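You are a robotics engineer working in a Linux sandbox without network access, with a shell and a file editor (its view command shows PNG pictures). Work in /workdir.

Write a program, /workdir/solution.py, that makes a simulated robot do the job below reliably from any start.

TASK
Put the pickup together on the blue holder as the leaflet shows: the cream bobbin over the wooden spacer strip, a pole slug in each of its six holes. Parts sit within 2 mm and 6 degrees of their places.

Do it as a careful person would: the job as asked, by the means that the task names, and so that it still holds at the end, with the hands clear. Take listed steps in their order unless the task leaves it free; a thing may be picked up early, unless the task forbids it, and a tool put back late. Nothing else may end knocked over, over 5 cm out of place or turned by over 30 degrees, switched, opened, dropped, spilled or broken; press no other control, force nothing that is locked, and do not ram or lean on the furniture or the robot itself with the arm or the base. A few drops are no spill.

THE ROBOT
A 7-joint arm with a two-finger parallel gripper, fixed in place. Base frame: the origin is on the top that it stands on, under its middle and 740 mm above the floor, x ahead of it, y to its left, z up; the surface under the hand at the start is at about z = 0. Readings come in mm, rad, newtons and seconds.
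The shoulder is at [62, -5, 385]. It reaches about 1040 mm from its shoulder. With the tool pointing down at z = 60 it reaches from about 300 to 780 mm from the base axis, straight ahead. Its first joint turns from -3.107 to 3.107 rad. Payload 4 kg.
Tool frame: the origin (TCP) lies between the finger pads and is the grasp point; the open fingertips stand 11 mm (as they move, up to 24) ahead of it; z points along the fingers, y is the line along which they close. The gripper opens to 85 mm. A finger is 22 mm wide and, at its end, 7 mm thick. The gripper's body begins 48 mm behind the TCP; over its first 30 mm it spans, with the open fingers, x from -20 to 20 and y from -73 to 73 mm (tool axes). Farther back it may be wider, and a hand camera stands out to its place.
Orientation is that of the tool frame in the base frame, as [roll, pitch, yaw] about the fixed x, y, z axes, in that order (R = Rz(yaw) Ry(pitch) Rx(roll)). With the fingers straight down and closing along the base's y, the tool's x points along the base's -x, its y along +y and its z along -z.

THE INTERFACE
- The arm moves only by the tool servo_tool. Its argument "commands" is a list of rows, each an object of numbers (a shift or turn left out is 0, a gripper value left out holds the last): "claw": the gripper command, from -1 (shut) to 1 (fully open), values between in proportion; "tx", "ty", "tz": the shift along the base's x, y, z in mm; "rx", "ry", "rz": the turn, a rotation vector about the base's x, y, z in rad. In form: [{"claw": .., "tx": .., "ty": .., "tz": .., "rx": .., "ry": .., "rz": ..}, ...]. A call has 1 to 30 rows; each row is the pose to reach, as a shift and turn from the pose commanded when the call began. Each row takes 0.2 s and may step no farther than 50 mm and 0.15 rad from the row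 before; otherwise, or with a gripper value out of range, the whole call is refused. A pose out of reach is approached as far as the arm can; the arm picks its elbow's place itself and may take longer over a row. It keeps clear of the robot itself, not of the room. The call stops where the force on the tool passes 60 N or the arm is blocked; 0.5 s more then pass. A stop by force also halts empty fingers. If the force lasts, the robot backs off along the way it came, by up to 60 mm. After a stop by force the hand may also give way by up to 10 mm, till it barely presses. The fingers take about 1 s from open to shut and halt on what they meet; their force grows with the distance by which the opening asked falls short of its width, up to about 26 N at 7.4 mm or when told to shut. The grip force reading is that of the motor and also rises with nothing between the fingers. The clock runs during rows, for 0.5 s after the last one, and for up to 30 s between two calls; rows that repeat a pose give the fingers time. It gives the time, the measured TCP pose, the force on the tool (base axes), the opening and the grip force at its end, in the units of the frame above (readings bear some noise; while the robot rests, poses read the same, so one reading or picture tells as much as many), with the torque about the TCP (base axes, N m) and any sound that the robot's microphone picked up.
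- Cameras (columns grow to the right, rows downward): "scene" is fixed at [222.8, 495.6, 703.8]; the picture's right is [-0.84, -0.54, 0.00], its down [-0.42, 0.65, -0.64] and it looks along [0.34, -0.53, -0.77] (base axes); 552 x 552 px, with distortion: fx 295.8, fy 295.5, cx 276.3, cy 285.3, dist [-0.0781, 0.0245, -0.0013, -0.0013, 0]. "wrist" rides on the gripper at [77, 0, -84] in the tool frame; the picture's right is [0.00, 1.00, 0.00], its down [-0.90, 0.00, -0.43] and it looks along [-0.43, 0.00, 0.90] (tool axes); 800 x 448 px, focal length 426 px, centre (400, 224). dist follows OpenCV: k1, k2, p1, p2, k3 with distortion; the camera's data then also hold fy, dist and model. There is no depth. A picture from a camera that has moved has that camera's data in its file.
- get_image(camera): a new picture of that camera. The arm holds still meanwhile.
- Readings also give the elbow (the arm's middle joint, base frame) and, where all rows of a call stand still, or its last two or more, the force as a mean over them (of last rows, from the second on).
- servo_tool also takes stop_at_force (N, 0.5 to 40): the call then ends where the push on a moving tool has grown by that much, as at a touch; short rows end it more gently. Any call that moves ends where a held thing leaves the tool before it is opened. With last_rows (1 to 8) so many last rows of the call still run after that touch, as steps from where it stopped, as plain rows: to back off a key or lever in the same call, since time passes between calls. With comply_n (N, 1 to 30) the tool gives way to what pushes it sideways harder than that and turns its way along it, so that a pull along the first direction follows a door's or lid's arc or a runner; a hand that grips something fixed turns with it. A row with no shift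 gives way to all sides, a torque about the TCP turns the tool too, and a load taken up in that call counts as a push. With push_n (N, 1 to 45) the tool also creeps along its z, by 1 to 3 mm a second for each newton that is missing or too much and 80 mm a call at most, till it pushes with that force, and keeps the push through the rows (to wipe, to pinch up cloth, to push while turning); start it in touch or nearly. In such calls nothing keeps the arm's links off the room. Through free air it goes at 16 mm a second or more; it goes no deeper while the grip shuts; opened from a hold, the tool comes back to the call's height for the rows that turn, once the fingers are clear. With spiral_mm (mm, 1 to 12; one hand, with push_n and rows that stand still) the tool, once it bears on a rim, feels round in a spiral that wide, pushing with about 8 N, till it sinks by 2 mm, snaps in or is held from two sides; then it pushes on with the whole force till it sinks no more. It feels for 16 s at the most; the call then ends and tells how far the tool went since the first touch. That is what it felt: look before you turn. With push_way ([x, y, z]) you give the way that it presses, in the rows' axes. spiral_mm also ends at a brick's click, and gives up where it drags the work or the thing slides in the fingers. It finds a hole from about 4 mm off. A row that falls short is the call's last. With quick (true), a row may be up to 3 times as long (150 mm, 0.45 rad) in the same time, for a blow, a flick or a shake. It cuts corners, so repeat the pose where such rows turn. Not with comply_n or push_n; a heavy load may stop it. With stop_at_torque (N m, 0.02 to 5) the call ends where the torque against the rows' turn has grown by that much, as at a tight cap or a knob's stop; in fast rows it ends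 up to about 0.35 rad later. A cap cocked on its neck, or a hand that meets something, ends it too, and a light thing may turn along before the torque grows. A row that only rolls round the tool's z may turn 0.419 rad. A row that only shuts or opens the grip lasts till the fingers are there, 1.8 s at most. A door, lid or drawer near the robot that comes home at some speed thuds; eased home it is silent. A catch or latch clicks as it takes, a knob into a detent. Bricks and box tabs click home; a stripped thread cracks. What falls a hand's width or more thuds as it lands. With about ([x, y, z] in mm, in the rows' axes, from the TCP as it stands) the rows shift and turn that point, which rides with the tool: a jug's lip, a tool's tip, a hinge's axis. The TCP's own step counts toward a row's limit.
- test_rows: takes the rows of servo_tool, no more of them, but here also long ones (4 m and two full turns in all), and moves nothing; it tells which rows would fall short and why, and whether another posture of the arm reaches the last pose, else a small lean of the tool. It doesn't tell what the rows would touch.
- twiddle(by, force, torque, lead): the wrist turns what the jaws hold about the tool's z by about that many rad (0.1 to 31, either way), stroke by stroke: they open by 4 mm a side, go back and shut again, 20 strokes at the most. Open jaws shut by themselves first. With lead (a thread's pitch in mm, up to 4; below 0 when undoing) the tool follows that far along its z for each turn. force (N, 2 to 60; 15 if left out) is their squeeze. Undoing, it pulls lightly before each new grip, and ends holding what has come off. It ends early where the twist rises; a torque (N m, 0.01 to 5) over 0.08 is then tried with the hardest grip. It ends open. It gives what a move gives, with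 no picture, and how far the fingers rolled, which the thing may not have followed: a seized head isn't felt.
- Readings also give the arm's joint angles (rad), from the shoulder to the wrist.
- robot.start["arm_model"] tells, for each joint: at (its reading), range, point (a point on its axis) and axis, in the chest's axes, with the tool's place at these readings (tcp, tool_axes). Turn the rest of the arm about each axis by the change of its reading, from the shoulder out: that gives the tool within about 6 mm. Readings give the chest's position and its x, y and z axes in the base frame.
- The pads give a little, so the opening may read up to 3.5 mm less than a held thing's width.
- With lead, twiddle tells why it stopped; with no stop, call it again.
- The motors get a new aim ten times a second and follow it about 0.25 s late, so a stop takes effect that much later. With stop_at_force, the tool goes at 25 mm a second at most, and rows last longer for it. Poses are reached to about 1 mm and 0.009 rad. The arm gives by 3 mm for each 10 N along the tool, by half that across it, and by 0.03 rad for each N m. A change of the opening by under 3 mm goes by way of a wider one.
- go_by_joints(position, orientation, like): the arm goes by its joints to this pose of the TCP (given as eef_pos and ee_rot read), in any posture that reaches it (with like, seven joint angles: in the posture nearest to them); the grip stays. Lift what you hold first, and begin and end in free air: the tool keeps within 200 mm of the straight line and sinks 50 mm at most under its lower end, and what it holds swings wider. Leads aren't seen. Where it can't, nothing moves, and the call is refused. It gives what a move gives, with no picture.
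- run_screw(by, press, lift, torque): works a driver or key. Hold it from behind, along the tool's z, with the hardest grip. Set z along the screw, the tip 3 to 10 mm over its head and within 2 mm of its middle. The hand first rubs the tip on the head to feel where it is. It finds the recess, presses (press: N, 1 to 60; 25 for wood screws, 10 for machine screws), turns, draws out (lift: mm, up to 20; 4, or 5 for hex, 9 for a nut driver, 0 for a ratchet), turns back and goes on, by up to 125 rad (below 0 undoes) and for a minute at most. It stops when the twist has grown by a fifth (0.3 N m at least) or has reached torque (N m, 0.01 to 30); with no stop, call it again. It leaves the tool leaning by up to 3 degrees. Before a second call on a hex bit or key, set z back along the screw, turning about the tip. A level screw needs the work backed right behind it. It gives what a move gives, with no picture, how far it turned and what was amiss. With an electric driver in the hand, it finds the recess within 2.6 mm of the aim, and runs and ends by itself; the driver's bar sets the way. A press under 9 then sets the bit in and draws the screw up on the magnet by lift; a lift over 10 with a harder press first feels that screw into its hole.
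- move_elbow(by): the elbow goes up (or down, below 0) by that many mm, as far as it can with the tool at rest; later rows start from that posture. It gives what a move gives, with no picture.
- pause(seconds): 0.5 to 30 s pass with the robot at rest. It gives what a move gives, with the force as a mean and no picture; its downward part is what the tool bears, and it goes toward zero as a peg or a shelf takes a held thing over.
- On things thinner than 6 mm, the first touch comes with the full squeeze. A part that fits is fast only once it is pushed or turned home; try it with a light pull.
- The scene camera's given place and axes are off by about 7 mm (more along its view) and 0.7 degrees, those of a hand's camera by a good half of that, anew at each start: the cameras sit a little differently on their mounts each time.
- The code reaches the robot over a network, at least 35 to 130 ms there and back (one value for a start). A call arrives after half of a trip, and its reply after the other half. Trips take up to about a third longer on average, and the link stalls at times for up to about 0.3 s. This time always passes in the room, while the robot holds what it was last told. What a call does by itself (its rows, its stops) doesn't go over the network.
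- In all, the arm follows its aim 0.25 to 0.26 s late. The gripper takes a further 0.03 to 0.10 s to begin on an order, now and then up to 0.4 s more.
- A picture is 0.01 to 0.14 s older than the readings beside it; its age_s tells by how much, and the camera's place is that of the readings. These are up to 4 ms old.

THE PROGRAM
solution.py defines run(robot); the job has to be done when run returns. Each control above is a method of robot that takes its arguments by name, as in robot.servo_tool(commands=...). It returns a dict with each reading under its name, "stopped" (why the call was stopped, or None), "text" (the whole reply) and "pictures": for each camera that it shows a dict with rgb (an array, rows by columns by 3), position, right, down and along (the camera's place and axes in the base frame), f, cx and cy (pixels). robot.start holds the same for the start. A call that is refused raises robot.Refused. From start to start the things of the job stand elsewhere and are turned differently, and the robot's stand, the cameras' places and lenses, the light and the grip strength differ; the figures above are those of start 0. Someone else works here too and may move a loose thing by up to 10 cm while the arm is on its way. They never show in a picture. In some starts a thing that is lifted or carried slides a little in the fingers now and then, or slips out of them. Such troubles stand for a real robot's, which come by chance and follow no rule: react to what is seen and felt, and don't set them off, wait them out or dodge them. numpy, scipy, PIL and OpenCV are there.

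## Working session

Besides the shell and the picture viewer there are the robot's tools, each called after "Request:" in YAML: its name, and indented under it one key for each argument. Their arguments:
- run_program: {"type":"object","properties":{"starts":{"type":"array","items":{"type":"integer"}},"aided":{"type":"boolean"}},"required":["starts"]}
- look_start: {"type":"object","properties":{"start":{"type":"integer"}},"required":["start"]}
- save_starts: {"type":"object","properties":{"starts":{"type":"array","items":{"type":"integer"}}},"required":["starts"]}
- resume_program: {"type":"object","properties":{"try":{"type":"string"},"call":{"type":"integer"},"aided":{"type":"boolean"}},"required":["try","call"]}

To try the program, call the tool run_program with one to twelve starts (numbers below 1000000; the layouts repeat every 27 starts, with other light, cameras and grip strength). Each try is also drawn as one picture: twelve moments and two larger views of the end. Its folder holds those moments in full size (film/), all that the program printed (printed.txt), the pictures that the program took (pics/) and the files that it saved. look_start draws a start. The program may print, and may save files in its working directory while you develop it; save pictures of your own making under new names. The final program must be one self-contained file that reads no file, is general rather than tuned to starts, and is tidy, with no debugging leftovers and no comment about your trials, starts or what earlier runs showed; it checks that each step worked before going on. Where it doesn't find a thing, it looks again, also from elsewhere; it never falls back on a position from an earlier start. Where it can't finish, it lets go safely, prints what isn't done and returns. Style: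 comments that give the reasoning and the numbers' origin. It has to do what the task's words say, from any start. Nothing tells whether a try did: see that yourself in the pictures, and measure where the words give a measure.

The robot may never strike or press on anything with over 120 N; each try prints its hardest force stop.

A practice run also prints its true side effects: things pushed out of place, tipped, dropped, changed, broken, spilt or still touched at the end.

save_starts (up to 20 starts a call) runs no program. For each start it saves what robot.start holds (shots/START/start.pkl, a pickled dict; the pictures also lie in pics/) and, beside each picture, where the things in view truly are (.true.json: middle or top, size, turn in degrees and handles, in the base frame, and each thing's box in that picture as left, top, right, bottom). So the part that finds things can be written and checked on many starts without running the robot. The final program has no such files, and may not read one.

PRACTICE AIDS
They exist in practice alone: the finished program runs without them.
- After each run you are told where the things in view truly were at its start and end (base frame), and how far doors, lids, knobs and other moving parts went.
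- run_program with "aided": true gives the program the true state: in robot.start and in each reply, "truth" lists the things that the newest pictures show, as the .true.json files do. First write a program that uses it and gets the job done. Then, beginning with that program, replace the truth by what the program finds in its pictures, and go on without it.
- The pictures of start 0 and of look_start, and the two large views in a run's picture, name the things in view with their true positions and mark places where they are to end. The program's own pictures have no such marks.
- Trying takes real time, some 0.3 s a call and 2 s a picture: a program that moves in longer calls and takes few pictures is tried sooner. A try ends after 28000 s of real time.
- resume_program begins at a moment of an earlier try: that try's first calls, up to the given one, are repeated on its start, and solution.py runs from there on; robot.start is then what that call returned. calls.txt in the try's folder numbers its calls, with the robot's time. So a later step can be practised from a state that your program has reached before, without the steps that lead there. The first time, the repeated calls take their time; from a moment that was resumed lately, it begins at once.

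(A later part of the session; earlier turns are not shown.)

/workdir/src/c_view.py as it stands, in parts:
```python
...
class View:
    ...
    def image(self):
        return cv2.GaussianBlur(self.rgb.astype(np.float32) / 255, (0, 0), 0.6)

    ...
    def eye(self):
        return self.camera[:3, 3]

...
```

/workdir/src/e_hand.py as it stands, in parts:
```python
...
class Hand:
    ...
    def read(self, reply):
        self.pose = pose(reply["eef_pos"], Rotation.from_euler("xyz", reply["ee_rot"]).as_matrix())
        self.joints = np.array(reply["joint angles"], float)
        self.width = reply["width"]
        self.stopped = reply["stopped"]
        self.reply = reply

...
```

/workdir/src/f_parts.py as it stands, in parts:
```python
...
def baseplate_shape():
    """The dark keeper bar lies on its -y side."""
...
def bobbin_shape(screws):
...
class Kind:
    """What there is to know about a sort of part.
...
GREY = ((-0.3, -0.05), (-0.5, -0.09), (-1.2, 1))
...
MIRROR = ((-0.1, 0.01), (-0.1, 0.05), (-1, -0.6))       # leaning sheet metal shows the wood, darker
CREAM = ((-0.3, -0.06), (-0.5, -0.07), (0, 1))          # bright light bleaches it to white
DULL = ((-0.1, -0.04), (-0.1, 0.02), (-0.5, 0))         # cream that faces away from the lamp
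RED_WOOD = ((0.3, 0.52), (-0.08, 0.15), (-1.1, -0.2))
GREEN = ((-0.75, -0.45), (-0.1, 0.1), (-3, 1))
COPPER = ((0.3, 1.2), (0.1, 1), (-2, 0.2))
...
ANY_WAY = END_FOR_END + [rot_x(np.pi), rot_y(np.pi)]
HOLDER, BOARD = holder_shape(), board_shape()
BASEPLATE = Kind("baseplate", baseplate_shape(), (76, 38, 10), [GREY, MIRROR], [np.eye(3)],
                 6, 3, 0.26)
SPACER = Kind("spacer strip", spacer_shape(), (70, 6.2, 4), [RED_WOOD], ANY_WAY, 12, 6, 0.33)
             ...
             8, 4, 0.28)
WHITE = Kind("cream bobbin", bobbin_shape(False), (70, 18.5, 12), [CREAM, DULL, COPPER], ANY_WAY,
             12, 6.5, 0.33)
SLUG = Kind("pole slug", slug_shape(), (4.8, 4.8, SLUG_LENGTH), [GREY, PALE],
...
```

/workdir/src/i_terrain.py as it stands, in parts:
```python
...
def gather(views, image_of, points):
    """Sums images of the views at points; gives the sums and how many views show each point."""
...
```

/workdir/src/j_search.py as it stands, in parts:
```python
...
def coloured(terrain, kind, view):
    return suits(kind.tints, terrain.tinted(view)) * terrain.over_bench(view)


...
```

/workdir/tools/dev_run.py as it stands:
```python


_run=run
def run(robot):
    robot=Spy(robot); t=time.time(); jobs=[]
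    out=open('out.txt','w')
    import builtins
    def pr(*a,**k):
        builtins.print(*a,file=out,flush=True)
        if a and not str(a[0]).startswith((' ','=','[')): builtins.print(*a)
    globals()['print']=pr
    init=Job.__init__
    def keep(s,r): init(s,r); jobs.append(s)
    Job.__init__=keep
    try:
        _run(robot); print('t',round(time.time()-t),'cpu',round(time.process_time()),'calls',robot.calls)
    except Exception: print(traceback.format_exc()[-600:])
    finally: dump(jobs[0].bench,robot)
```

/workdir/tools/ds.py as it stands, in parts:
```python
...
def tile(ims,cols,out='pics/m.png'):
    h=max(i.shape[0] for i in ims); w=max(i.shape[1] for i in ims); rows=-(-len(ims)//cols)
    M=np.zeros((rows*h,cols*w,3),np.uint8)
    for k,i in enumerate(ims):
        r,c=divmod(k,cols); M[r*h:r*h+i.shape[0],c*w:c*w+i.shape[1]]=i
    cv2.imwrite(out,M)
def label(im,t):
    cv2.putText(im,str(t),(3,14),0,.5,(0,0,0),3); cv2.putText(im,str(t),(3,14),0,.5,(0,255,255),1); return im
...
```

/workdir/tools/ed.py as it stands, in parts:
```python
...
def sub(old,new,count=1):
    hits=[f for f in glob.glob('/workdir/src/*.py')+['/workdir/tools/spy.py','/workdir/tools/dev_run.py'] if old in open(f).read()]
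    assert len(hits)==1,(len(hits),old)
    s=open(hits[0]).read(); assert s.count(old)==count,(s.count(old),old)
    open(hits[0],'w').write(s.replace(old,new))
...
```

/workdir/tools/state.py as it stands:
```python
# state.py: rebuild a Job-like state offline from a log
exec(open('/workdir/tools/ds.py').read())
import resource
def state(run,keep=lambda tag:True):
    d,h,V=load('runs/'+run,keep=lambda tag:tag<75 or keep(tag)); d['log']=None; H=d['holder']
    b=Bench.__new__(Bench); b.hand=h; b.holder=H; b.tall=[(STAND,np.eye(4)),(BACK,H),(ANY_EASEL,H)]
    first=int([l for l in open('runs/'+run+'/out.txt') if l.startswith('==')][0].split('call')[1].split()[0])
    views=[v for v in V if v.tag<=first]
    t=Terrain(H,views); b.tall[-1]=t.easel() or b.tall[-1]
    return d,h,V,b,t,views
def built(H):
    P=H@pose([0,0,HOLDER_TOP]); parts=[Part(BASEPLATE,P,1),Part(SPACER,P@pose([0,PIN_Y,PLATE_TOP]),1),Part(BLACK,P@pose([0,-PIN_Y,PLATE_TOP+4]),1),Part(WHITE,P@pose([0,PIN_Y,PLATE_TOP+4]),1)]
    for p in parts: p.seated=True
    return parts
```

View /workdir/pics/m.png

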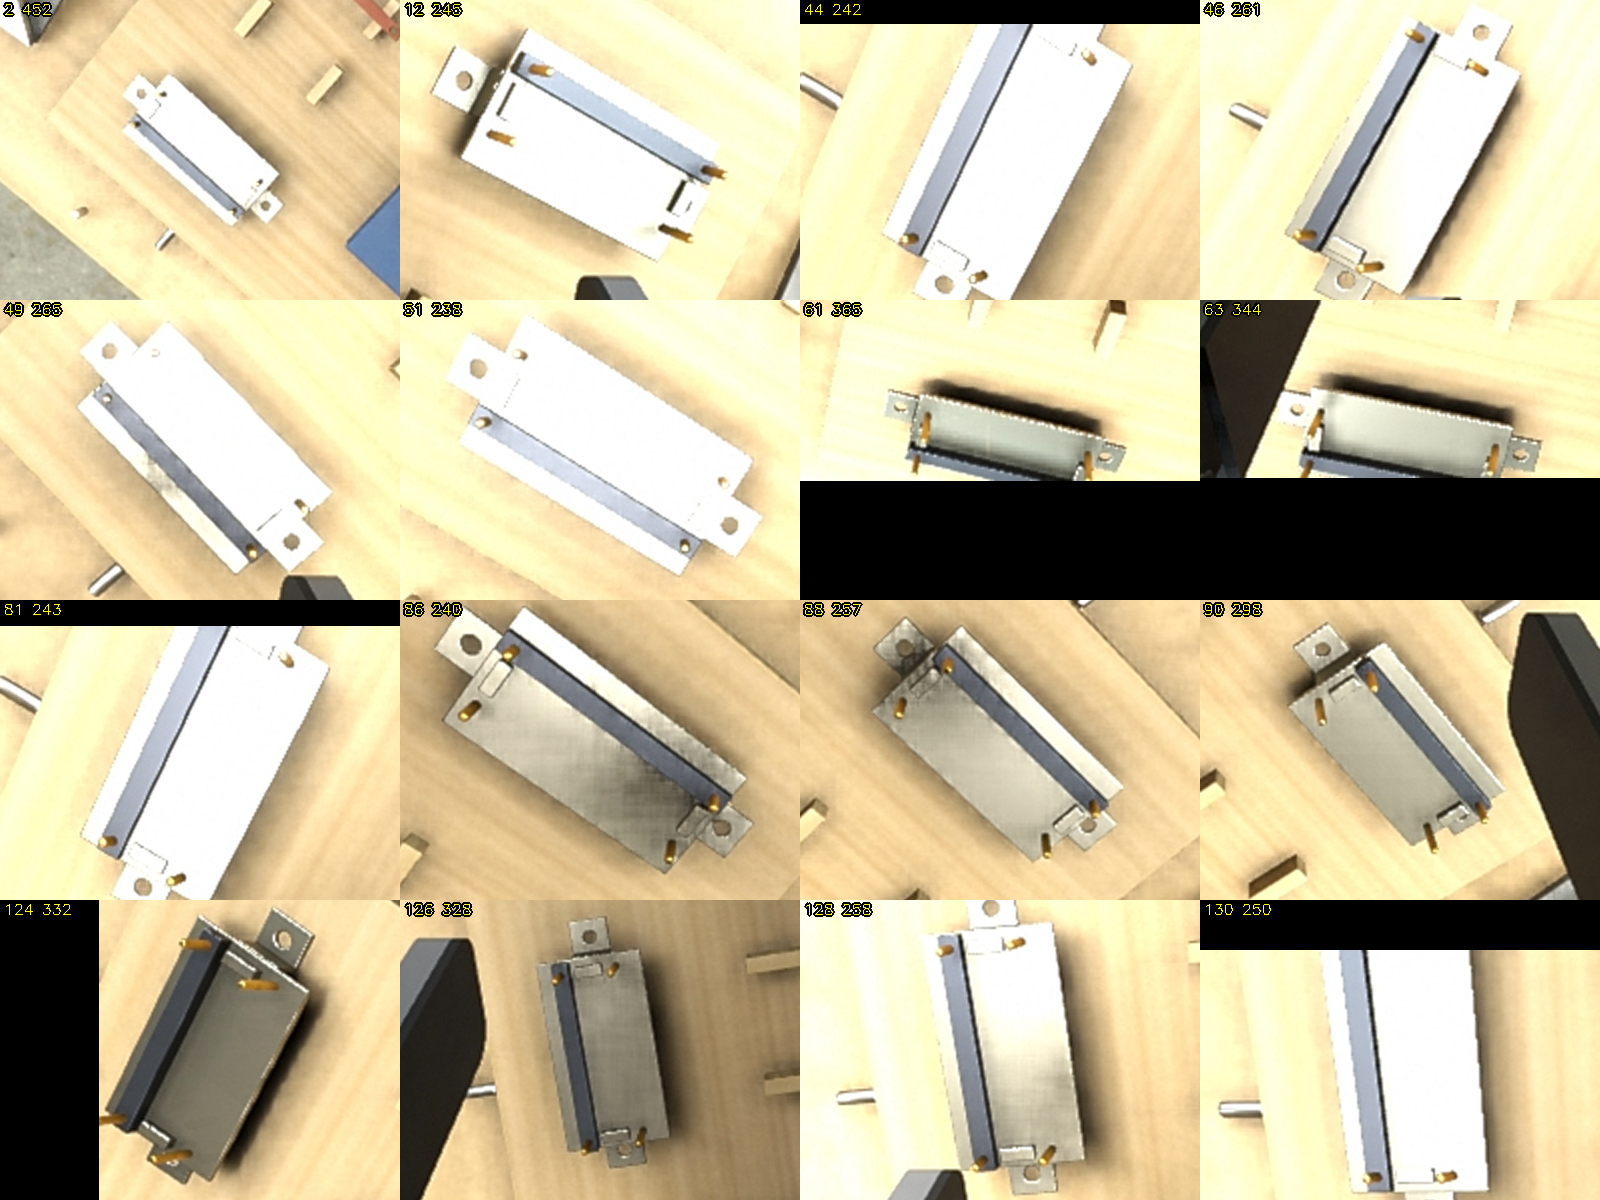

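```bash
cd /workdir && cat > /tmp/b.py <<'E'
exec(open('/workdir/tools/state.py').read())
run=sys.argv[1]
d,h,V,b,t,views=state(run,lambda tag:False)
print(t.wood,t.cut_off,len(views))
ims=[]
def vote(kind):
    points = t.grid.copy()
    points[..., 2] = ndimage.maximum_filter(points[..., 2], 12) + kind.size[2]
    votes, seen = gather(views, lambda view: coloured(t, kind, view), points)
    return votes/np.maximum(seen,1.5)
def show(a,name): 
    im=cv2.applyColorMap(np.clip(a*255,0,255).astype(np.uint8),cv2.COLORMAP_VIRIDIS)[::-1]
    return label(cv2.resize(im,None,fx=2,fy=2,interpolation=cv2.INTER_NEAREST),name)
ims.append(show(t.clutter[::2,::2]/50,'clutter'))
col=np.dstack([gather(views,lambda v:v.image[...,k],t.grid)[0] for k in (2,1,0)])/np.maximum(gather(views,lambda v:v.image[...,0],t.grid)[1],1)[...,None]
ims.append(cv2.resize((col*255).astype(np.uint8)[::-1],None,fx=2,fy=2))
for kind in (BASEPLATE,WHITE): ims.append(show(vote(kind),kind.name))
BURNT=((-0.1,0),(-0.5,-0.18),(0,1))
for kind in (BASEPLATE,WHITE):
    kind.tints=kind.tints+[BURNT]; ims.append(show(vote(kind),kind.name+' burnt'))
tile(ims,2)
E
timeout 300 python3 /tmp/b.py 043_start242
```

```text
[ 0.03  0.24 -0.13] [0.07 0.02 0.  ] 27
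```

View /workdir/pics/m.png

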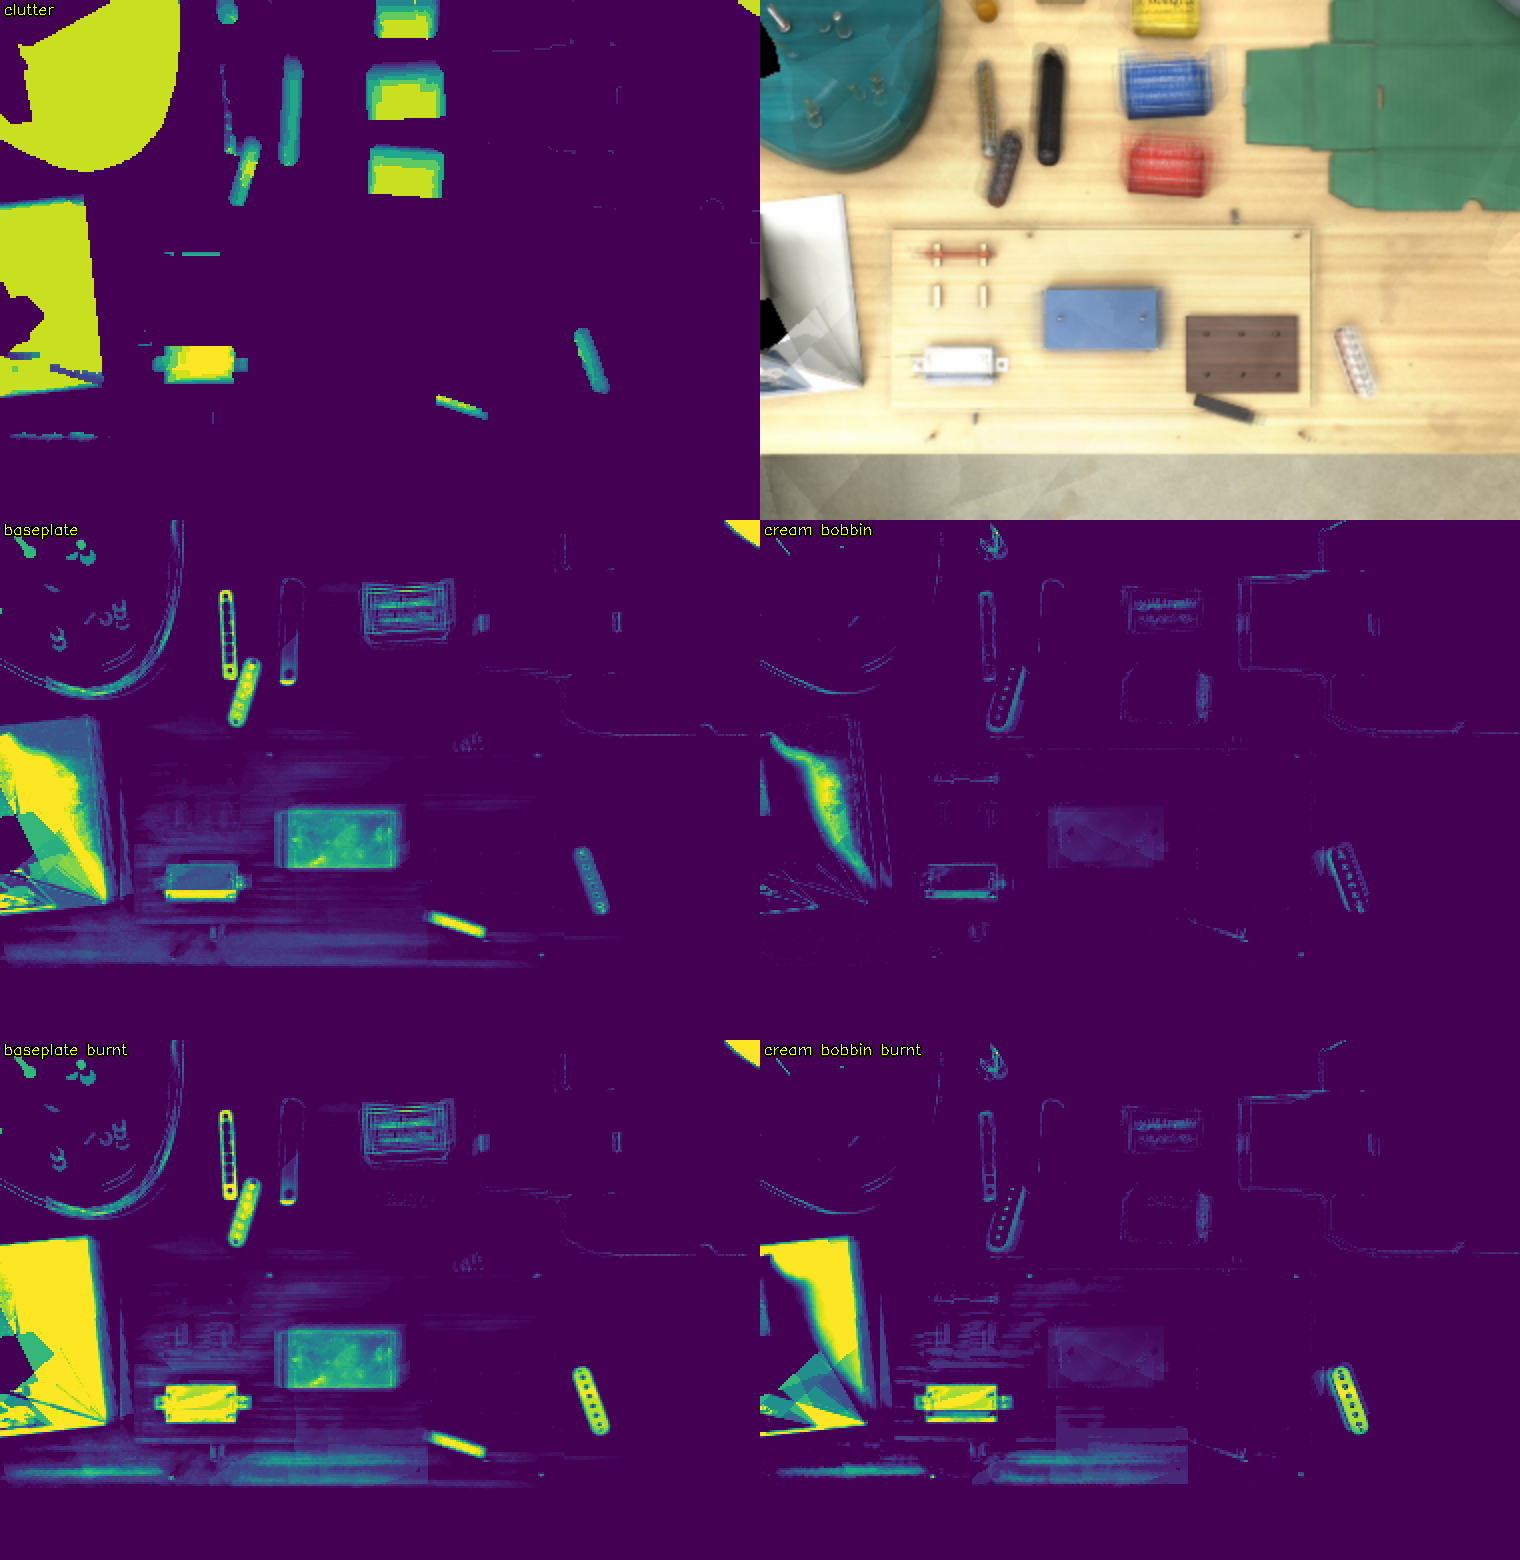

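```bash
cd /workdir && cat tools/ed.py tools/evsum.py && python3 - <<'E'
import sys; sys.path.insert(0,'tools')
from ed import *
sub('''CREAM = ((-0.3, -0.06), (-0.5, -0.07), (0, 1))          # bright light bleaches it to white
''','''CREAM = ((-0.3, -0.06), (-0.5, -0.07), (0, 1))          # bright light bleaches it to white
BURNT = ((-0.1, 0), (-0.5, -0.18), (0, 1))              # white, in light that bleaches the wood too
''')
sub('''BASEPLATE = Kind("baseplate", baseplate_shape(), (76, 38, 10), [GREY, MIRROR], [np.eye(3)],
                 6, 3, 0.26)''','''BASEPLATE = Kind("baseplate", baseplate_shape(), (76, 38, 10), [GREY, MIRROR, BURNT], [np.eye(3)],
                 6, 3, 0.26)''')
sub('''WHITE = Kind("cream bobbin", bobbin_shape(False), (70, 18.5, 12), [CREAM, DULL, COPPER], ANY_WAY,
             12, 6.5, 0.33)''','''WHITE = Kind("cream bobbin", bobbin_shape(False), (70, 18.5, 12), [CREAM, DULL, BURNT, COPPER],
             ANY_WAY, 12, 6.5, 0.33)''')
E
ls runs | grep -E '^04[23]'; (timeout 500 python3 tools/evalp.py 043_start242 042_start242 043_start237 043_start262 > /tmp/e1.txt 2>&1 &) ; timeout 500 python3 tools/evalp.py 043_start288 043_start289 043_start296 043_start233 > /tmp/e2.txt 2>&1; sleep 5; cat /tmp/e1.txt /tmp/e2.txt
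```

```text
import glob
def sub(old,new,count=1):
    hits=[f for f in glob.glob('/workdir/src/*.py')+['/workdir/tools/spy.py','/workdir/tools/dev_run.py'] if old in open(f).read()]
    assert len(hits)==1,(len(hits),old)
    s=open(hits[0]).read(); assert s.count(old)==count,(s.count(old),old)
    open(hits[0],'w').write(s.replace(old,new))
def between(a,b,new):
    hits=[f for f in glob.glob('/workdir/src/*.py') if a in open(f).read()]
    assert len(hits)==1,(len(hits),a)
    s=open(hits[0]).read(); assert s.count(a)==1,a
    i=s.index(a); j=s.index(b,i) if b else len(s)
    open(hits[0],'w').write(s[:i]+new+s[j:])
import sys,re,collections,numpy as np
for f in sys.argv[1:]:
    S=collections.defaultdict(lambda:collections.defaultdict(list)); print('##',f)
    for l in open(f):
        m=re.match(r'(\S+) (.{13}) tilt +(-?\d+) (.*)',l)
        if not m:
            if 'time' not in l: print(l.rstrip())
            continue
        run=m[1][1:3]+'s'+m[1][9:]; k=m[2].strip(); r=m[4]
        if not r.startswith('ok'): print('  ',l.rstrip()); continue
        S[k]['far'].append((float(r.split()[1]),run))
        x=re.search(r'false (\d\.\d+)(\S*)',r); S[k]['false'].append((float(x[1]),run+x[2]))
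        x=re.search(r'close (\S+) e (\S+) a (\S+)',r)
        if x: S[k]['close'].append((float(x[1]),run)); S[k]['err'].append((float(x[2]),run)); S[k]['ang'].append((float(x[3]),run))
    for k,s in S.items():
        print(k,len(s['far']))
        for n,v in s.items():
            v=sorted(v,reverse=n in('false','err','ang')); print('   ',n,'med',np.median([x for x,_ in v]).round(2),' '.join(f'{x}({r})' for x,r in v[:4]))
042_start1011
042_start1014
042_start204
042_start233
042_start242
042_start255
042_start280
042_start289
042_start296
043_start127
043_start131
043_start233
043_start237
043_start242
043_start262
043_start288
043_start289
043_start296
043_start242 baseplate     tilt   0 ok  0.52 e 0.6 a 0 | false 0.00
Traceback (most recent call last):
  File "/workdir/tools/evalp.py", line 27, in <module>
    c=[n for k,n in marks if k==kind.name][0]; W=[v for v in V if v.tag>c][:3]; tr2=truth(W,name)
      ~~~~~~~~~~~~~~~~~~~~~~~~~~~~~~~~~~~~^^^
IndexError: list index out of range
043_start288 baseplate     tilt   0 ok  0.65 e 0.6 a 1 | false 0.00 | close 0.55 e 0.6 a 0
043_start288 black bobbin  tilt   0 ok  0.75 e 0.3 a 0 | false 0.00 | close 0.71 e 0.5 a 0
043_start288 cream bobbin  tilt  14 ok  0.66 e 0.5 a 1 | false 0.00 | close 0.70 e 0.4 a 0
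043_start288 spacer strip  tilt   0 ok  0.80 e 0.5 a 2 | false 0.00 | close 0.74 e 0.7 a 0
043_start288 magnet        tilt   0 ok  0.70 e 0.3 a 2 | false 0.00 | close 0.84 e 0.4 a 0
043_start288 time 56
043_start289 baseplate     tilt   0 ok  0.59 e 0.5 a 0 | false 0.00
043_start289 black bobbin  tilt   0 ok  0.70 e 0.7 a 1 | false 0.00 | close 0.65 e 0.8 a 0
043_start289 cream bobbin  tilt  90 ok  0.38 e 0.8 a 1 | false 0.00 | close 0.38 e 0.3 a 0
043_start289 spacer strip  tilt   0 ok  0.61 e 0.3 a 7 | false 0.00 | close 0.66 e 0.5 a 0
043_start289 magnet        tilt  17 ok  0.69 e 0.5 a 1 | false 0.39[-319,46,13] | close 0.70 e 0.3 a 1
043_start289 time 58
043_start296 baseplate     tilt   0 ok  0.62 e 0.8 a 0 | false 0.00 | close 0.55 e 0.5 a 0
043_start296 black bobbin  tilt   0 ok  0.65 e 0.9 a 0 | false 0.00 | close 0.65 e 0.8 a 0
043_start296 cream bobbin  tilt   0 ok  0.75 e 0.8 a 1 | false 0.00 | close 0.74 e 0.5 a 0
043_start296 spacer strip  tilt   0 ok  0.75 e 1.0 a 1 | false 0.00 | close 0.62 e 0.7 a 0
043_start296 magnet        tilt   0 ok  0.70 e 1.0 a 2 | false 0.00 | close 0.65 e 0.5 a 0
043_start296 time 52
043_start233 baseplate     tilt   3 ok  0.65 e 0.6 a 0 | false 0.00 | close 0.61 e 0.9 a 0
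043_start233 black bobbin  tilt   0 ok  0.76 e 0.5 a 1 | false 0.00 | close 0.68 e 0.3 a 0
043_start233 cream bobbin  tilt  41 ok  0.45 e 0.2 a 1 | false 0.00 | close 0.52 e 0.4 a 0
043_start233 spacer strip  tilt   0 ok  0.73 e 1.0 a 9 | false 0.00 | close 0.67 e 0.7 a 0
043_start233 magnet        tilt  17 ok  0.77 e 0.7 a 1 | false 0.00 | close 0.82 e 0.7 a 1
043_start233 time 63
```

```bash
cd /workdir && sed -i 's/c=\[n for k,n in marks if k==kind.name\]\[0\];/c=([n for k,n in marks if k==kind.name]+[10**6])[0];/' tools/evalp.py && (timeout 500 python3 tools/evalp.py 043_start242 042_start242 043_start237 > /tmp/e1.txt 2>&1 &) ; timeout 500 python3 tools/evalp.py 043_start262 042_start255 042_start280 > /tmp/e2.txt 2>&1; sleep 15; cat /tmp/e1.txt /tmp/e2.txt; cat tools/light.py
```

```text
043_start242 baseplate     tilt   0 ok  0.52 e 0.6 a 0 | false 0.00
043_start242 black bobbin  tilt   0 ok  0.66 e 1.1 a 0 | false 0.00
043_start242 cream bobbin  tilt   0 ok  0.66 e 0.2 a 0 | false 0.00
043_start242 spacer strip  tilt   0 ok  0.70 e 0.6 a 0 | false 0.00
043_start242 magnet        tilt   0 ok  0.77 e 0.5 a 1 | false 0.00
043_start242 time 78
042_start242 baseplate     tilt   0 ok  0.39 e 1.4 a 1 | false 0.00
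042_start242 black bobbin  tilt   0 ok  0.62 e 1.1 a 0 | false 0.00 | close 0.62 e 0.6 a 0
042_start242 cream bobbin  tilt   0 ok  0.51 e 1.1 a 2 | false 0.00
042_start242 spacer strip  tilt   0 ok  0.59 e 3.4 a 5 | false 0.00 | close 0.68 e 1.0 a 0
042_start242 magnet        tilt   0 ok  0.77 e 0.7 a 2 | false 0.00 | close 0.75 e 1.4 a 0
042_start242 time 63
043_start237 baseplate     tilt   0 ok  0.59 e 1.1 a 1 | false 0.00 | close 0.53 e 0.9 a 0
043_start262 baseplate     tilt   0 ok  0.69 e 0.6 a 0 | false 0.00 | close 0.66 e 0.7 a 0
043_start262 black bobbin  tilt   0 ok  0.74 e 1.3 a 1 | false 0.00 | close 0.69 e 1.3 a 0
043_start262 cream bobbin  tilt  90 ok  0.48 e 0.9 a 2 | false 0.00 | close 0.52 e 0.5 a 0
043_start262 spacer strip  tilt   0 ok  0.75 e 0.9 a 2 | false 0.00 | close 0.74 e 0.4 a 0
043_start262 magnet        tilt  17 ok  0.85 e 0.8 a 1 | false 0.36[-246,-86,-3] | close 0.65 e 0.5 a 3
043_start262 time 60
042_start255 baseplate     tilt   6 ok  0.60 e 0.7 a 0 | false 0.00 | close 0.60 e 0.5 a 0
042_start255 black bobbin  tilt   0 ok  0.63 e 0.8 a 2 | false 0.00 | close 0.68 e 0.7 a 0
042_start255 cream bobbin  tilt   0 ok  0.67 e 0.7 a 3 | false 0.00 | close 0.72 e 0.4 a 0
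042_start255 spacer strip  tilt   0 ok  0.64 e 1.0 a 0 | false 0.00 | close 0.67 e 0.5 a 0
042_start255 magnet        tilt   0 ok  0.71 e 0.9 a 1 | false 0.00 | close 0.69 e 0.2 a 0
042_start255 time 52
042_start280 baseplate     tilt   0 ok  0.70 e 0.7 a 1 | false 0.00 | close 0.69 e 0.6 a 0
042_start280 black bobbin  tilt   0 ok  0.73 e 0.3 a 0 | false 0.00 | close 0.73 e 0.4 a 0
042_start280 cream bobbin  tilt   0 ok  0.78 e 0.5 a 0 | false 0.00 | close 0.68 e 0.5 a 0
042_start280 spacer strip  tilt   0 ok  0.81 e 0.3 a 0 | false 0.00 | close 0.80 e 0.5 a 0
042_start280 magnet        tilt   0 ok  0.77 e 0.6 a 2 | false 0.00 | close 0.81 e 0.4 a 0
042_start280 time 41
import sys,pickle,glob,numpy as np,cv2,os
rows=[]
for d in sorted(glob.glob('shots/*'),key=lambda s:int(s.split('/')[1])):
    n=int(d.split('/')[1])
    s=pickle.load(open(d+'/start.pkl','rb'))
    im=s['pictures']['wrist']['rgb'].astype(np.float32)/255
    px=im[:300].reshape(-1,3)
    warm=px[(px[:,2]<0.9*px[:,1])&(px[:,0]>px[:,1]*0.98)&(px[:,0]>0.15)]
    if len(warm)<500: warm=px
    m=np.median(warm,0)
    g=cv2.cvtColor(im,cv2.COLOR_RGB2GRAY)
    noise=np.median(np.abs(g-cv2.medianBlur((g*255).astype(np.uint8),3)/255.))
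    lap=cv2.Laplacian(cv2.GaussianBlur(g,(0,0),0.7),cv2.CV_32F)
    rows.append((n,n%27,*m,(warm[:,0]>0.97).mean(),np.log(m[0]/m[1]),np.log(m[1]/m[2]),np.percentile(np.abs(lap),99.5),np.std(g-cv2.GaussianBlur(g,(0,0),1))))
for r in sorted(rows,key=lambda r:r[3]):
    print("%6d L%2d rgb %.2f %.2f %.2f clip %.2f rg %.2f gb %.2f sharp %.3f hf %.4f"%r)
```

```bash
cd /workdir && cat src/l_job.py
```

```text
# ---------------------------------------------------------------------------------------------
# The job.
# ---------------------------------------------------------------------------------------------

# Where to aim beside a seat, try by try, along the tool's x and y. A part goes in from 0.7 mm
# off; the fingers centre it in y, so that x is the less sure.
PECKS = ((0, 0), (0, 0), (0.7, 0), (-0.7, 0), (0, 0.7), (0, -0.7), (1.4, 0), (-1.4, 0))


class Job:
    def __init__(self, robot):
        self.scene = robot.start["pictures"]["scene"]
        self.bench = Bench(robot)
        self.hand = self.bench.hand
        self.terrain = None
        self.parts = []
        self.ghosts = []       # what looked like a part from afar, but not from close by
        self.failed = []       # tool poses from which a part couldn't be taken
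        self.carried = None    # the part in the fingers
        self.held = None       # its pose in the tool's frame
        self.lost = None       # where a part has gone missing
        self.searches = 0      # of the whole bench, in vain

    # ----- looking -----

    def explore(self):
        bench = self.bench
        bench.holder = find_holder(bench, self.scene)
        bench.tall += [(BACK, bench.holder), (ANY_EASEL, bench.holder)]
        views = measure_holder(bench) + survey(bench)
        calibrate_on_holder(bench, views, (3, 2, 1.5, 1.5))
        self.terrain = Terrain(bench.holder, views)
        bench.tall[-1] = self.terrain.easel() or bench.tall[-1]
        for kind in (BASEPLATE, BLACK, WHITE, SPACER, MAGNET, SLUG):
            self.take_stock(kind, views)

    def take_stock(self, kind, views):
        """Lists the missing parts of a kind that the views seem to show, and gives them."""
        missing = (6 if kind is SLUG else 1) - sum(part.kind is kind for part in self.parts)
        known = self.parts + [ghost for ghost in self.ghosts if ghost.kind is kind]
        if missing <= 0:
            return []
        found = (find_slugs(self.terrain, views, known)[:missing] if kind is SLUG
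                 else list(filter(None, [find_part(self.terrain, kind, views, known)])))
        self.parts += found
        return found

    def around(self, part):
        return self.terrain.around(part.pose, [p for p in self.parts if p is not part])

    def open_hand(self, width=OPEN):
        """Sets the empty fingers to a width, high enough for their tips to touch nothing."""
        hand = self.hand
        if abs(hand.width - width) > 1.5:
            tips = self.bench.fingertips(hand.pose, width)[:, 2].min()
            rise = CRUISE - min(tips, self.bench.lowest(hand.pose))
            if rise > 3:
                self.bench.travel(shifted(hand.pose, rise * UP), 0)
            hand.grip(width)

    def close_views(self, part):
        """Pictures of a part from above, and aslant from both of its long sides."""
        self.open_hand()
        along = yaw_and_tilt(self.hand.pose)[0]
        if part.kind is not SLUG:
            along = heading(part.pose) + np.pi * (np.cos(heading(part.pose) - along) < 0)
        views = [self.bench.look_at(part.middle, 175, slanted(along + direction, slant))
                 for direction, slant in ((1.1, 0.5), (0, 0.1), (-1.1, 0.5))]
        return [view for view in views if view]

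    def track(self, base, views, others=()):
        """Measures the part that the next one goes on: the pickup has play on its pins."""
        seated = [part for part in self.parts if part.seated]
        others = [*others, *(part.solid for part in seated if part is not base)]
        shape, spread = base.kind.shape, [0.7, 0.7, 0.02, 2e-4, 2e-4, 0.01]
        score, now = best_fit(shape, [base.pose], views, (6, 4, 3, 2, 1.5, 1.5), others, spread)[0]
        if score < 0.5:
            starts = [now] + [base.home @ pose([x, y, 0]) for x in (-1, 0, 1) for y in (-1, 0, 1)]
            score, now = best_fit(shape, starts, views, (3, 2, 1.5, 1.5), others, spread)[0]
        print(f"  base {score:.2f}", f6(offset(base.pose, now)))  # DEV
        if score < 0.2:
            raise Setback(f"the {base.kind.name} isn't seen where it was")
        before = base.pose
        for part in {base, *seated, *(p for p in self.parts if p.kind is SLUG and p.placed)}:
            part.pose = nudge(now, offset(before, part.pose))
        self.terrain.build_ground(self.parts)

    def locate(self, part, base):
        """Measures a part from close by. If it isn't there, it is struck off the list."""
        views = self.close_views(part)
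        if np.linalg.norm((part.middle - base.middle)[:2]) < 40:
            self.track(base, views, [part.solid])
        refit = refit_slug if part.kind is SLUG else refit_part
        found = refit(self.terrain, part, views, self.around(part))
        print(f"  refit {part.kind.name} {part.score:.2f}>{found.score:.2f} moved",  # DEV
              offset(part.pose, found.pose)[:3].round(1), f"lean {np.degrees(lean(found.pose)):.1f}", dev_true(self, found))  # DEV
        if len(views) < 2 or found.score < part.kind.least * (1 - 0.1 * self.searches):
            self.parts.remove(part)
            return False
        part.pose, part.score = found.pose, found.score
        self.terrain.carve(views, part.middle, 75)
        return True

    def search(self, kind, base, views):
        """Looks for missing parts in new pictures; gives the first that close ones bear out."""
        self.terrain.carve(views, base.middle, 700)
        for _ in range(3):
            found = self.take_stock(kind, views)
            print("  search", len(views), [(p.middle.round(), round(p.score, 2)) for p in found])  # DEV
            if not found:
                break
            if self.locate(found[0], base):
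                return found[0]
            self.ghosts.append(found[0])
            self.parts = [part for part in self.parts if part not in found]
        return None

    def fetch(self, kind, base, last):
        """A loose part of the kind, newly measured: the one last handled, if it is there."""
        bench = self.bench
        while True:
            if self.lost is not None:
                place, self.lost = self.lost * [1, 1, 0], None
                self.open_hand()
                part = self.search(kind, base, look_round(bench, place, 70))
                if part:
                    return part
            loose = [part for part in self.parts if part.kind is kind and not part.seated]
            if not loose:
                break
            part = max(loose, key=lambda p: (p is last) + p.score - 0.3 * p.lies - 0.4 * p.troubles)
            if self.locate(part, base):
                return part
            self.lost = part.middle
        self.open_hand()
        for wide in (False, True):
            part = self.search(kind, base, survey(bench, wide, self.searches))
            if part:
                return part
        self.ghosts.clear()
        self.searches += 1
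        raise Setback("it wasn't found")

    # ----- handling -----

    def steer(self, T, rounds):
        """Brings the tool over T, as the camera's data tell its place; tells of a touch.

        Each call ends with its own scatter of 0.25 mm, so that the misses are averaged rather
        than chased. The arm ignores very short moves; each correction goes with a step down.
        """
        hand = self.hand
        for count in range(1, rounds + 1):
            if count > 1:
                hand.look()
            if hand.feel([*(T[:2, 3] - hand.pose[:2, 3]) / count, -1], 2):
                return True
        return False

    def sighted(self, part, plan, reaches):
        """Corrects the plan by a picture from between the fingers; tells how well it matches."""
        view = self.hand.look()
        upright = np.abs(part.pose[2, :3]) > 0.7
        spread = np.r_[np.where(upright, 0.05, 0.7), np.where(upright, 0.003, 0.001)]
        score, T = best_fit(part.kind.shape, [part.pose], [view], reaches, self.around(part),
                            spread)[0]
        shift = (apply(T, part.kind.middle) - part.middle) * [1, 1, 0] * (score > 0.3)
        part.pose, plan.tool = shifted(part.pose, shift), shifted(plan.tool, shift)
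        print(f"  sighted {score:.2f}", (shift @ plan.tool[:3, :3]).round(2), "tool off", offset(plan.tool, view.tool)[:3].round(2))  # DEV
        return score

    def pick(self, part, plan):
        hand = self.hand
        self.open_hand(plan.opening)
        # The way down lies between the pads, and starts with the tips over the part.
        line = plan.tool[:3, 1]
        out = unit(UP - line[2] * line)
        top = apply(part.pose, part.kind.shape.skin)[:, 2].max()
        clear = (top + 7 - self.bench.fingertips(plan.tool, plan.opening)[:, 2].min()) / out[2]
        self.failed.append(plan.tool)
        self.bench.travel(shifted(plan.tool, clear * out))
        if self.sighted(part, plan, (3, 2, 1.5, 1.5)) < 0.4 * part.kind.least:
            raise Setback("it isn't under the fingers")
        # To get under the middle of a lying slug, the pads go down till they touch the ground.
        # So they do by a thin part that leans, whose edges' heights are less sure.
        deeper = 2 * (part.lies or part.kind.size[2] < 5 and part.tilt > 0.03)
        if not self.steer(shifted(plan.tool, (clear - 1) * out), 2):
            hand.feel((plan.tool[2, 3] - deeper - hand.pose[2, 3]) / out[2] * out, 2)
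        self.sighted(part, plan, (2, 1.5))
        if (hand.pose[:3, 3] - plan.tool[:3, 3]) @ out > 1.5:
            hand.go(shifted(hand.pose, clear * out), 15)
            raise Setback("the fingers met something beside it")
        # The fingers bring the part to their middle.
        self.carried, self.held = part, inv(hand.pose) @ plan.tool @ plan.held
        self.held[1, 3] = plan.held[1, 3]
        hand.grip(0)
        print(f"  shut {hand.width:.1f}", hand.reply["wrist_force"])  # DEV
        self.terrain.clear(part)
        hand.go(shifted(hand.pose, (clear + 5) * out), 10)
        print(f"  grip {hand.width:.1f} for {plan.width:.1f}")  # DEV
        if not self.holding(plan):
            self.carried = part if hand.width > 0.6 else None
            raise Setback("the fingers didn't get it")
        self.failed.pop()
        part.troubles, part.placed = 0, False

    def holding(self, plan):
        """The pads give, so that the opening may read up to 3.5 mm less than the part's width."""
        return max(plan.width - 4.5, 0.6) < self.hand.width < plan.width + 3

    def in_hand(self, view):
        """Measures where the part is between the fingers. It may have slid down in them."""
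        shape, T = self.carried.kind.shape, view.tool @ self.held
        if self.carried.kind is SLUG:
            # It mirrors its surroundings too much for more; a slide along it does no harm.
            found = fit(shape, T, [view], (2, 1.5), spread=[0.15, 0.15, 0.05, 0.005, 0.005, 0.002])
            score = better = match(shape, found, [view])  # DEV
            slid = found  # DEV
        else:
            spread = [0.7, 0.7, 0.2, 0.005, 0.005, 0.03]
            score, found = best_fit(shape, [T], [view], (4, 3, 2, 1.5, 1.5), (), spread)[0]
            spread[2:5] = 0.7, 0.03, 0.03
            starts = [shifted(T, -down * UP) for down in (0, 1.5, 3, 4.5, 6, 8)]
            better, slid = best_fit(shape, starts, [view], (4, 3, 2, 1.5, 1.5), (), spread)[0]
            if better > score + 0.1:
                found = slid
        print(f"  in hand {score:.2f}", f6(offset(T, found)), f"| {better:.2f}", f6(offset(T, slid)), dev_true(self, Part(self.carried.kind, found, 0), view.tool))  # DEV
        self.held = inv(view.tool) @ found

    def aim(self, plan, base):
        """The tool's pose for the goal, from one picture of the part and of what it goes on."""
        if not self.holding(plan):
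            raise Setback("it slipped out of the fingers")
        view = self.hand.look()
        self.in_hand(view)
        if plan.goal.seat:
            before = base.pose
            self.track(base, [view], [(self.carried.kind.shape, view.tool @ self.held)])
            plan.goal.pose = nudge(base.pose, offset(before, plan.goal.pose))
        return plan.goal.pose @ inv(self.held)

    def carry(self, T):
        """Takes the tool to T, with the part that it holds as high as the fingers would go."""
        hand = self.hand
        hanging = apply(hand.pose @ self.held, self.carried.kind.shape.skin)[:, 2].min()
        self.bench.travel(T, CRUISE + max(self.bench.lowest(hand.pose) - hanging, 0))

    def put(self, plan, base):
        """Carries the part to the plan's goal and lets go of it there."""
        hand, goal, kind = self.hand, plan.goal, self.carried.kind
        entry = kind.entry if goal.seat else plan.lift
        self.carry(shifted(goal.pose @ inv(self.held), (entry + 13) * UP))
        T = self.aim(plan, base)
        for peck in PECKS:
            hand.go(shifted(T, (entry + 6) * UP), 10)
            T = self.aim(plan, base) @ pose([*peck, 0])
            # Down till the part meets its seat, or the fingers its neighbours.
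            if not (goal.seat and self.steer(T, 3)):
                hand.feel((T[2, 3] + plan.lift - 1.8 - hand.pose[2, 3]) * UP)
            hand.look()
            high = hand.pose[2, 3] - T[2, 3]
            print("  put", peck, (hand.pose[:3, 3] - T[:3, 3]).round(2), hand.stopped is not None, f"lift {plan.lift:.1f}", hand.reply["wrist_force"])  # DEV
            if high < kind.drop + 0.3 or not goal.seat:
                self.carried.pose = (goal.pose if goal.seat else
                                     shifted(hand.pose @ self.held, -high * UP))
                self.carried.placed = goal.seat
                if goal.seat and kind is SLUG:
                    self.centre()
                return self.let_go()
            # A touch higher up than anything stands shows that the part has slid down.
            if high > entry + 1:
                self.held = inv(hand.pose) @ shifted(hand.pose @ self.held, (entry - high) * UP)
                T = shifted(T, (high - entry) * UP)
            hand.feel(3 * UP, 3, 20)
        raise Setback("it didn't go in")

    def centre(self):
        """Draws the pickup to the middle of its play, by the slug that is held in its hole.

        The holes in baseplate, bobbin and round the slug add up to 1.5 mm of play each way, and
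        every slug that goes in pushes the pickup a little farther off.
        """
        holder = self.bench.holder
        x, y, _ = apply(inv(holder) @ self.hand.pose @ self.held, SLUG.middle)
        astray = np.array([min(x - HOLE_XS, key=abs), y - PIN_Y])
        print("  centre", astray.round(2))  # DEV
        if np.linalg.norm(astray) > 0.5:
            self.hand.feel(holder[:3, :2] @ -astray)
            print("  centred", (apply(inv(holder) @ self.hand.pose @ self.held, SLUG.middle)[:2] - [x, y] + astray).round(2), self.hand.stopped is not None)  # DEV

    def let_go(self):
        hand, line = self.hand, self.hand.pose[:3, 1]
        hand.grip(hand.width + RELEASE)
        self.carried = None
        hand.go(shifted(hand.pose, 25 * unit(UP - line[2] * line)), 8)

    def drag(self, planner, shift, flush=-np.inf):
        """Presses lightly on a part's top with the shut fingers, and draws it along.

        If they get down to the flush height, the part is left where it is; tells whether so.
        """
        hand, part, T = self.hand, planner.part, planner.press(shift)
        print("  drag", shift.round(1), T is not None)  # DEV
        if T is None:
            raise Setback("the fingers have no room at it")
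        self.open_hand(0)
        self.bench.travel(shifted(T, 7 * UP))
        touched = hand.feel(-20 * UP)
        height = self.bench.fingertips(hand.look().tool)[:, 2].min()
        print(f"  felt {height - flush:.2f} over ground {height - self.terrain.read(self.terrain.ground, part.middle):.1f}")  # DEV
        if not touched or height < self.terrain.read(self.terrain.ground, part.middle) + 1:
            self.parts.remove(part)
            self.lost = part.middle
            raise Setback("the fingers feel nothing there")
        if height > flush:
            hand.rub(shift)
            part.pose, part.drawn = shifted(part.pose, 0.8 * shift), shift
        hand.go(shifted(hand.pose, 25 * UP), 10)
        return height <= flush

    def recover(self, plan):
        """After a setback: puts back what is still in the fingers, and gets them clear."""
        hand, part = self.hand, self.carried
        if part and hand.width > 0.6:
            with suppress(Setback):
                self.carry(shifted(plan.tool, 12 * UP))
        if part and hand.width > 0.6:
            hand.feel((BOARD_TOP - hand.pose[2, 3]) * UP, 2, 4)
            part.pose = hand.pose @ self.held
            self.failed.append(plan.tool)
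        elif part:
            self.parts.remove(part)
            self.lost = hand.pose[:3, 3]
        if part:
            self.let_go()
        self.rise()

    def rise(self):
        """Takes the hand straight up to the height at which it touches nothing."""
        hand = self.hand
        for _ in range(2):
            lack = CRUISE - self.bench.lowest(hand.pose)
            if lack > 3:
                hand.go(shifted(hand.pose, lack * UP), 20)

    # ----- the steps -----

    def fit_in(self, kind, base, seat):
        """Gets a part of a kind into a seat, which is given in the frame of the part under it."""
        part, plan, coaxed, misfits, self.searches = None, None, 0, 0, 0
        unsure = False
        # A part takes two rounds if all goes well, and about five more for each fall.
        for _ in range(30):
            try:
                print(f"== {kind.name} call {self.hand.robot.calls} t {self.hand.reply['clock']:.0f}")  # DEV
                part = unsure and self.in_seat(kind, base, seat) or self.fetch(kind, base, part)
                goal, unsure = base.pose @ seat, False
                miss = self.miss(part, goal)
                planner = Planner(self.bench, self.terrain, part, self.parts, self.failed)
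                sits = self.sits(part, miss)
                if not sits and coaxed < 3 and self.all_but_in(part, miss):
                    coaxed += 1
                    if not self.coax(planner, goal, miss):
                        continue
                elif not sits:
                    part.troubles += 1
                    plan = self.plan_for(planner, goal, misfits)
                    if plan:
                        self.pick(part, plan)
                        misfits += plan.goal.seat
                        self.put(plan, base)
                        coaxed = 0
                    continue
                # It rests on level faces, which tells its height better than the pictures do.
                part.pose, part.seated = goal @ pose([*miss[:2], 0], rot_z(miss[5])), True
                part.home = base.home @ seat
                self.terrain.build_ground(self.parts)
                return part
            except Setback as setback:
                print(f"{kind.name}: {setback}")
                self.recover(plan)
                unsure = kind is SLUG or part not in self.parts
                if part in self.parts and part.troubles > 2 and part.score < kind.least + 0.1:
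                    self.parts.remove(part)
                    self.ghosts.append(part)
                if self.searches == 3:
                    break
        raise Setback(f"the {kind.name} couldn't be put in")

    def in_seat(self, kind, base, seat):
        """The part that is in a seat, or None. One that slipped may have fallen in by itself."""
        part = Part(kind, base.pose @ seat, 0)
        part.placed = True
        self.parts.append(part)
        if not self.locate(part, base):
            return None
        self.parts = [other for other in self.parts
                      if other is part or np.linalg.norm(other.middle - part.middle) > 3
                      or other.kind is not kind]
        self.lost = None
        return part

    def plan_for(self, planner, goal, misfits):
        """How to take a part to its seat or a stopover. If it is hemmed in, it is drawn clear."""
        part, kind = planner.part, planner.part.kind
        # A lying slug is stood up first, since its place in the pads' corners is unsure. Any part
        # that leans is laid flat first, once it has failed to go in.
        spins = np.arange(4 if kind is SLUG else 1) * np.pi / 2
        doubt = 4.0 * misfits * (part.tilt > 0.1)
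        seats = [Goal(goal @ pose(turn=rot_z(spin)) @ turn, kind.drop, doubt, True)
                 for turn in kind.turns for spin in spins]
        plan = planner.stand_up() if part.lies else planner.plan(seats + planner.stopovers())
        if plan is None:
            # Drawn along on the pickup, it would take the other parts with it.
            if self.terrain.on_pickup(part.middle):
                raise Setback("the fingers have no room at it")
            self.drag(planner, planner.way_out())
        if plan: print(f"  plan cost {plan.cost:.2f} goal {plan.goal.cost} w {plan.width:.1f} open {plan.opening:.1f} tip", apply(inv(plan.held), [0, 0, tip_ahead(plan.width)]).round(1), f"lift {plan.lift:.1f} lean {np.degrees(np.arccos(min(1, -plan.tool[2, 2]))):.0f}>{np.degrees(np.arccos(min(1, -(plan.goal.pose @ inv(plan.held))[2, 2]))):.0f}")  # DEV
        return plan

    def miss(self, part, goal):
        """The step from a seat to the part, whichever way round it lies."""
        T = min((part.pose @ turn for turn in part.kind.turns),
                key=lambda T: lean(T) if part.kind is SLUG else np.linalg.norm(offset(goal, T)[3:]))
        if part.kind is SLUG:
            T = pose(T[:3, 3], swing(UP, T[:3, 2]) @ goal[:3, :3])
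        if np.linalg.norm(offset(goal, T)[:3]) < 30: print("  miss", f6(offset(goal, T)))  # DEV
        return offset(goal, T)

    def sits(self, part, miss):
        """Whether the pictures show a part in its seat, within the task's 2 mm and 6 degrees.

        The dark magnet's height reads up to 2.5 mm too high, so that it has to be felt. The
        spacer's roll reads up to 0.09 rad where there is none.
        """
        roll = 0.17 if part.kind is SPACER else 0.07
        return (part.kind is not MAGNET and np.hypot(*miss[:2]) < 1.8 and -2.5 < miss[2] < 1.5
                and (np.abs(miss[3:]) < [roll, 0.03, 0.07]).all())

    def all_but_in(self, part, miss):
        """Whether a push could seat a part. The magnet can slide along its slot."""
        along = 25 if part.kind is MAGNET else 4
        return np.hypot(miss[0] / along, miss[1] / 4) < 1 and miss[2] < 10 and abs(miss[5]) < 0.15

    def coax(self, planner, goal, miss):
        """Draws a part toward its seat, away from the end or side that is up.

        Tells whether it was the magnet, and already flush with the keeper bar and the spacer.
        """
        astray = miss[:2] + [-20 * miss[4], 3 * miss[3]]
        # Whatever the pictures say, it can't be lower than its seat.
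        planner.part.pose = shifted(planner.part.pose, max(-miss[2], 0) * UP)
        flush = -np.inf
        if planner.part.kind is MAGNET and np.hypot(*miss[:2]) < 2.5:
            flush = goal[2, 3] + MAGNET.size[2] + 0.8
        # The pads give by about 1 mm before the part follows.
        return self.drag(planner, goal[:3, :2] @ -(astray + unit(astray)), flush)

    def build(self):
        """The leaflet's steps in their order."""
        self.explore()
        print([(p.kind.name, round(float(p.score), 2)) for p in self.parts])  # DEV
        holder = Part(HOLDER_KIND, self.bench.holder, 1)
        plate = self.fit_in(BASEPLATE, holder, pose([0, 0, HOLDER_TOP]))
        spacer = self.fit_in(SPACER, plate, pose([0, PIN_Y, PLATE_TOP]))
        slot = (offset(plate.pose, spacer.pose)[1] - PIN_Y - 0.1) / 2
        self.fit_in(MAGNET, plate, pose([0, slot, PLATE_TOP]))
        self.fit_in(BLACK, plate, pose([0, -PIN_Y, PLATE_TOP + 4]))
        cream = self.fit_in(WHITE, plate, pose([0, PIN_Y, PLATE_TOP + 4]))
        slugs = {}
        for _ in range(2):
            todo = [x for x in HOLE_XS if x not in slugs or not slugs[x].seated]
            for x in todo:
                slugs[x] = self.fit_in(SLUG, cream, pose([x, 0, 0]))
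            if todo:
                self.inspect(cream)

    def inspect(self, cream):
        """A last look at the whole, in case a later step has undone an earlier one."""
        views = self.close_views(cream)
        self.track(cream, views)
        for part in self.parts:
            if not part.seated or part.kind in (SPACER, MAGNET):   # these two are covered now
                continue
            others = [other.solid for other in self.parts if other.seated and other is not part]
            if part.kind is SLUG:
                part.seated = filled(views, part.pose)
            else:
                score, T = best_fit(part.kind.shape, [part.pose, part.home], views, (4, 3, 2, 1.5),
                                    others)[0]
                part.seated = score > 0.3 and self.sits(part, offset(part.home, T))
                print(f"  last {part.kind.name} {score:.2f}", f6(offset(part.pose, T)), f6(offset(self.bench.holder, T)))  # DEV

    def left_to_do(self):
        """The names of the parts that aren't known to be in their seats."""
        names = [kind.name for kind in (BASEPLATE, SPACER, MAGNET, BLACK, WHITE, *[SLUG] * 6)]
        for part in self.parts:
            if part.seated:
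                names.remove(part.kind.name)
        return names

    def leave(self):
        """Sets down what the fingers may still hold, and takes the open hand clear."""
        if self.carried:
            self.hand.feel((BOARD_TOP - self.hand.pose[2, 3]) * UP, 2, 4)
            self.let_go()
        self.rise()
        self.open_hand()


def run(robot):
    job = Job(robot)
    try:
        job.build()
    except Exception as trouble:   # whatever it is, the hand has to let go and get clear
        print(f"Stopped: {trouble}.")
    with suppress(Setback):
        job.leave()
    names = job.left_to_do()
    print("Not in place: " + ", ".join(names) + "." if names else "The pickup is put together.")
```

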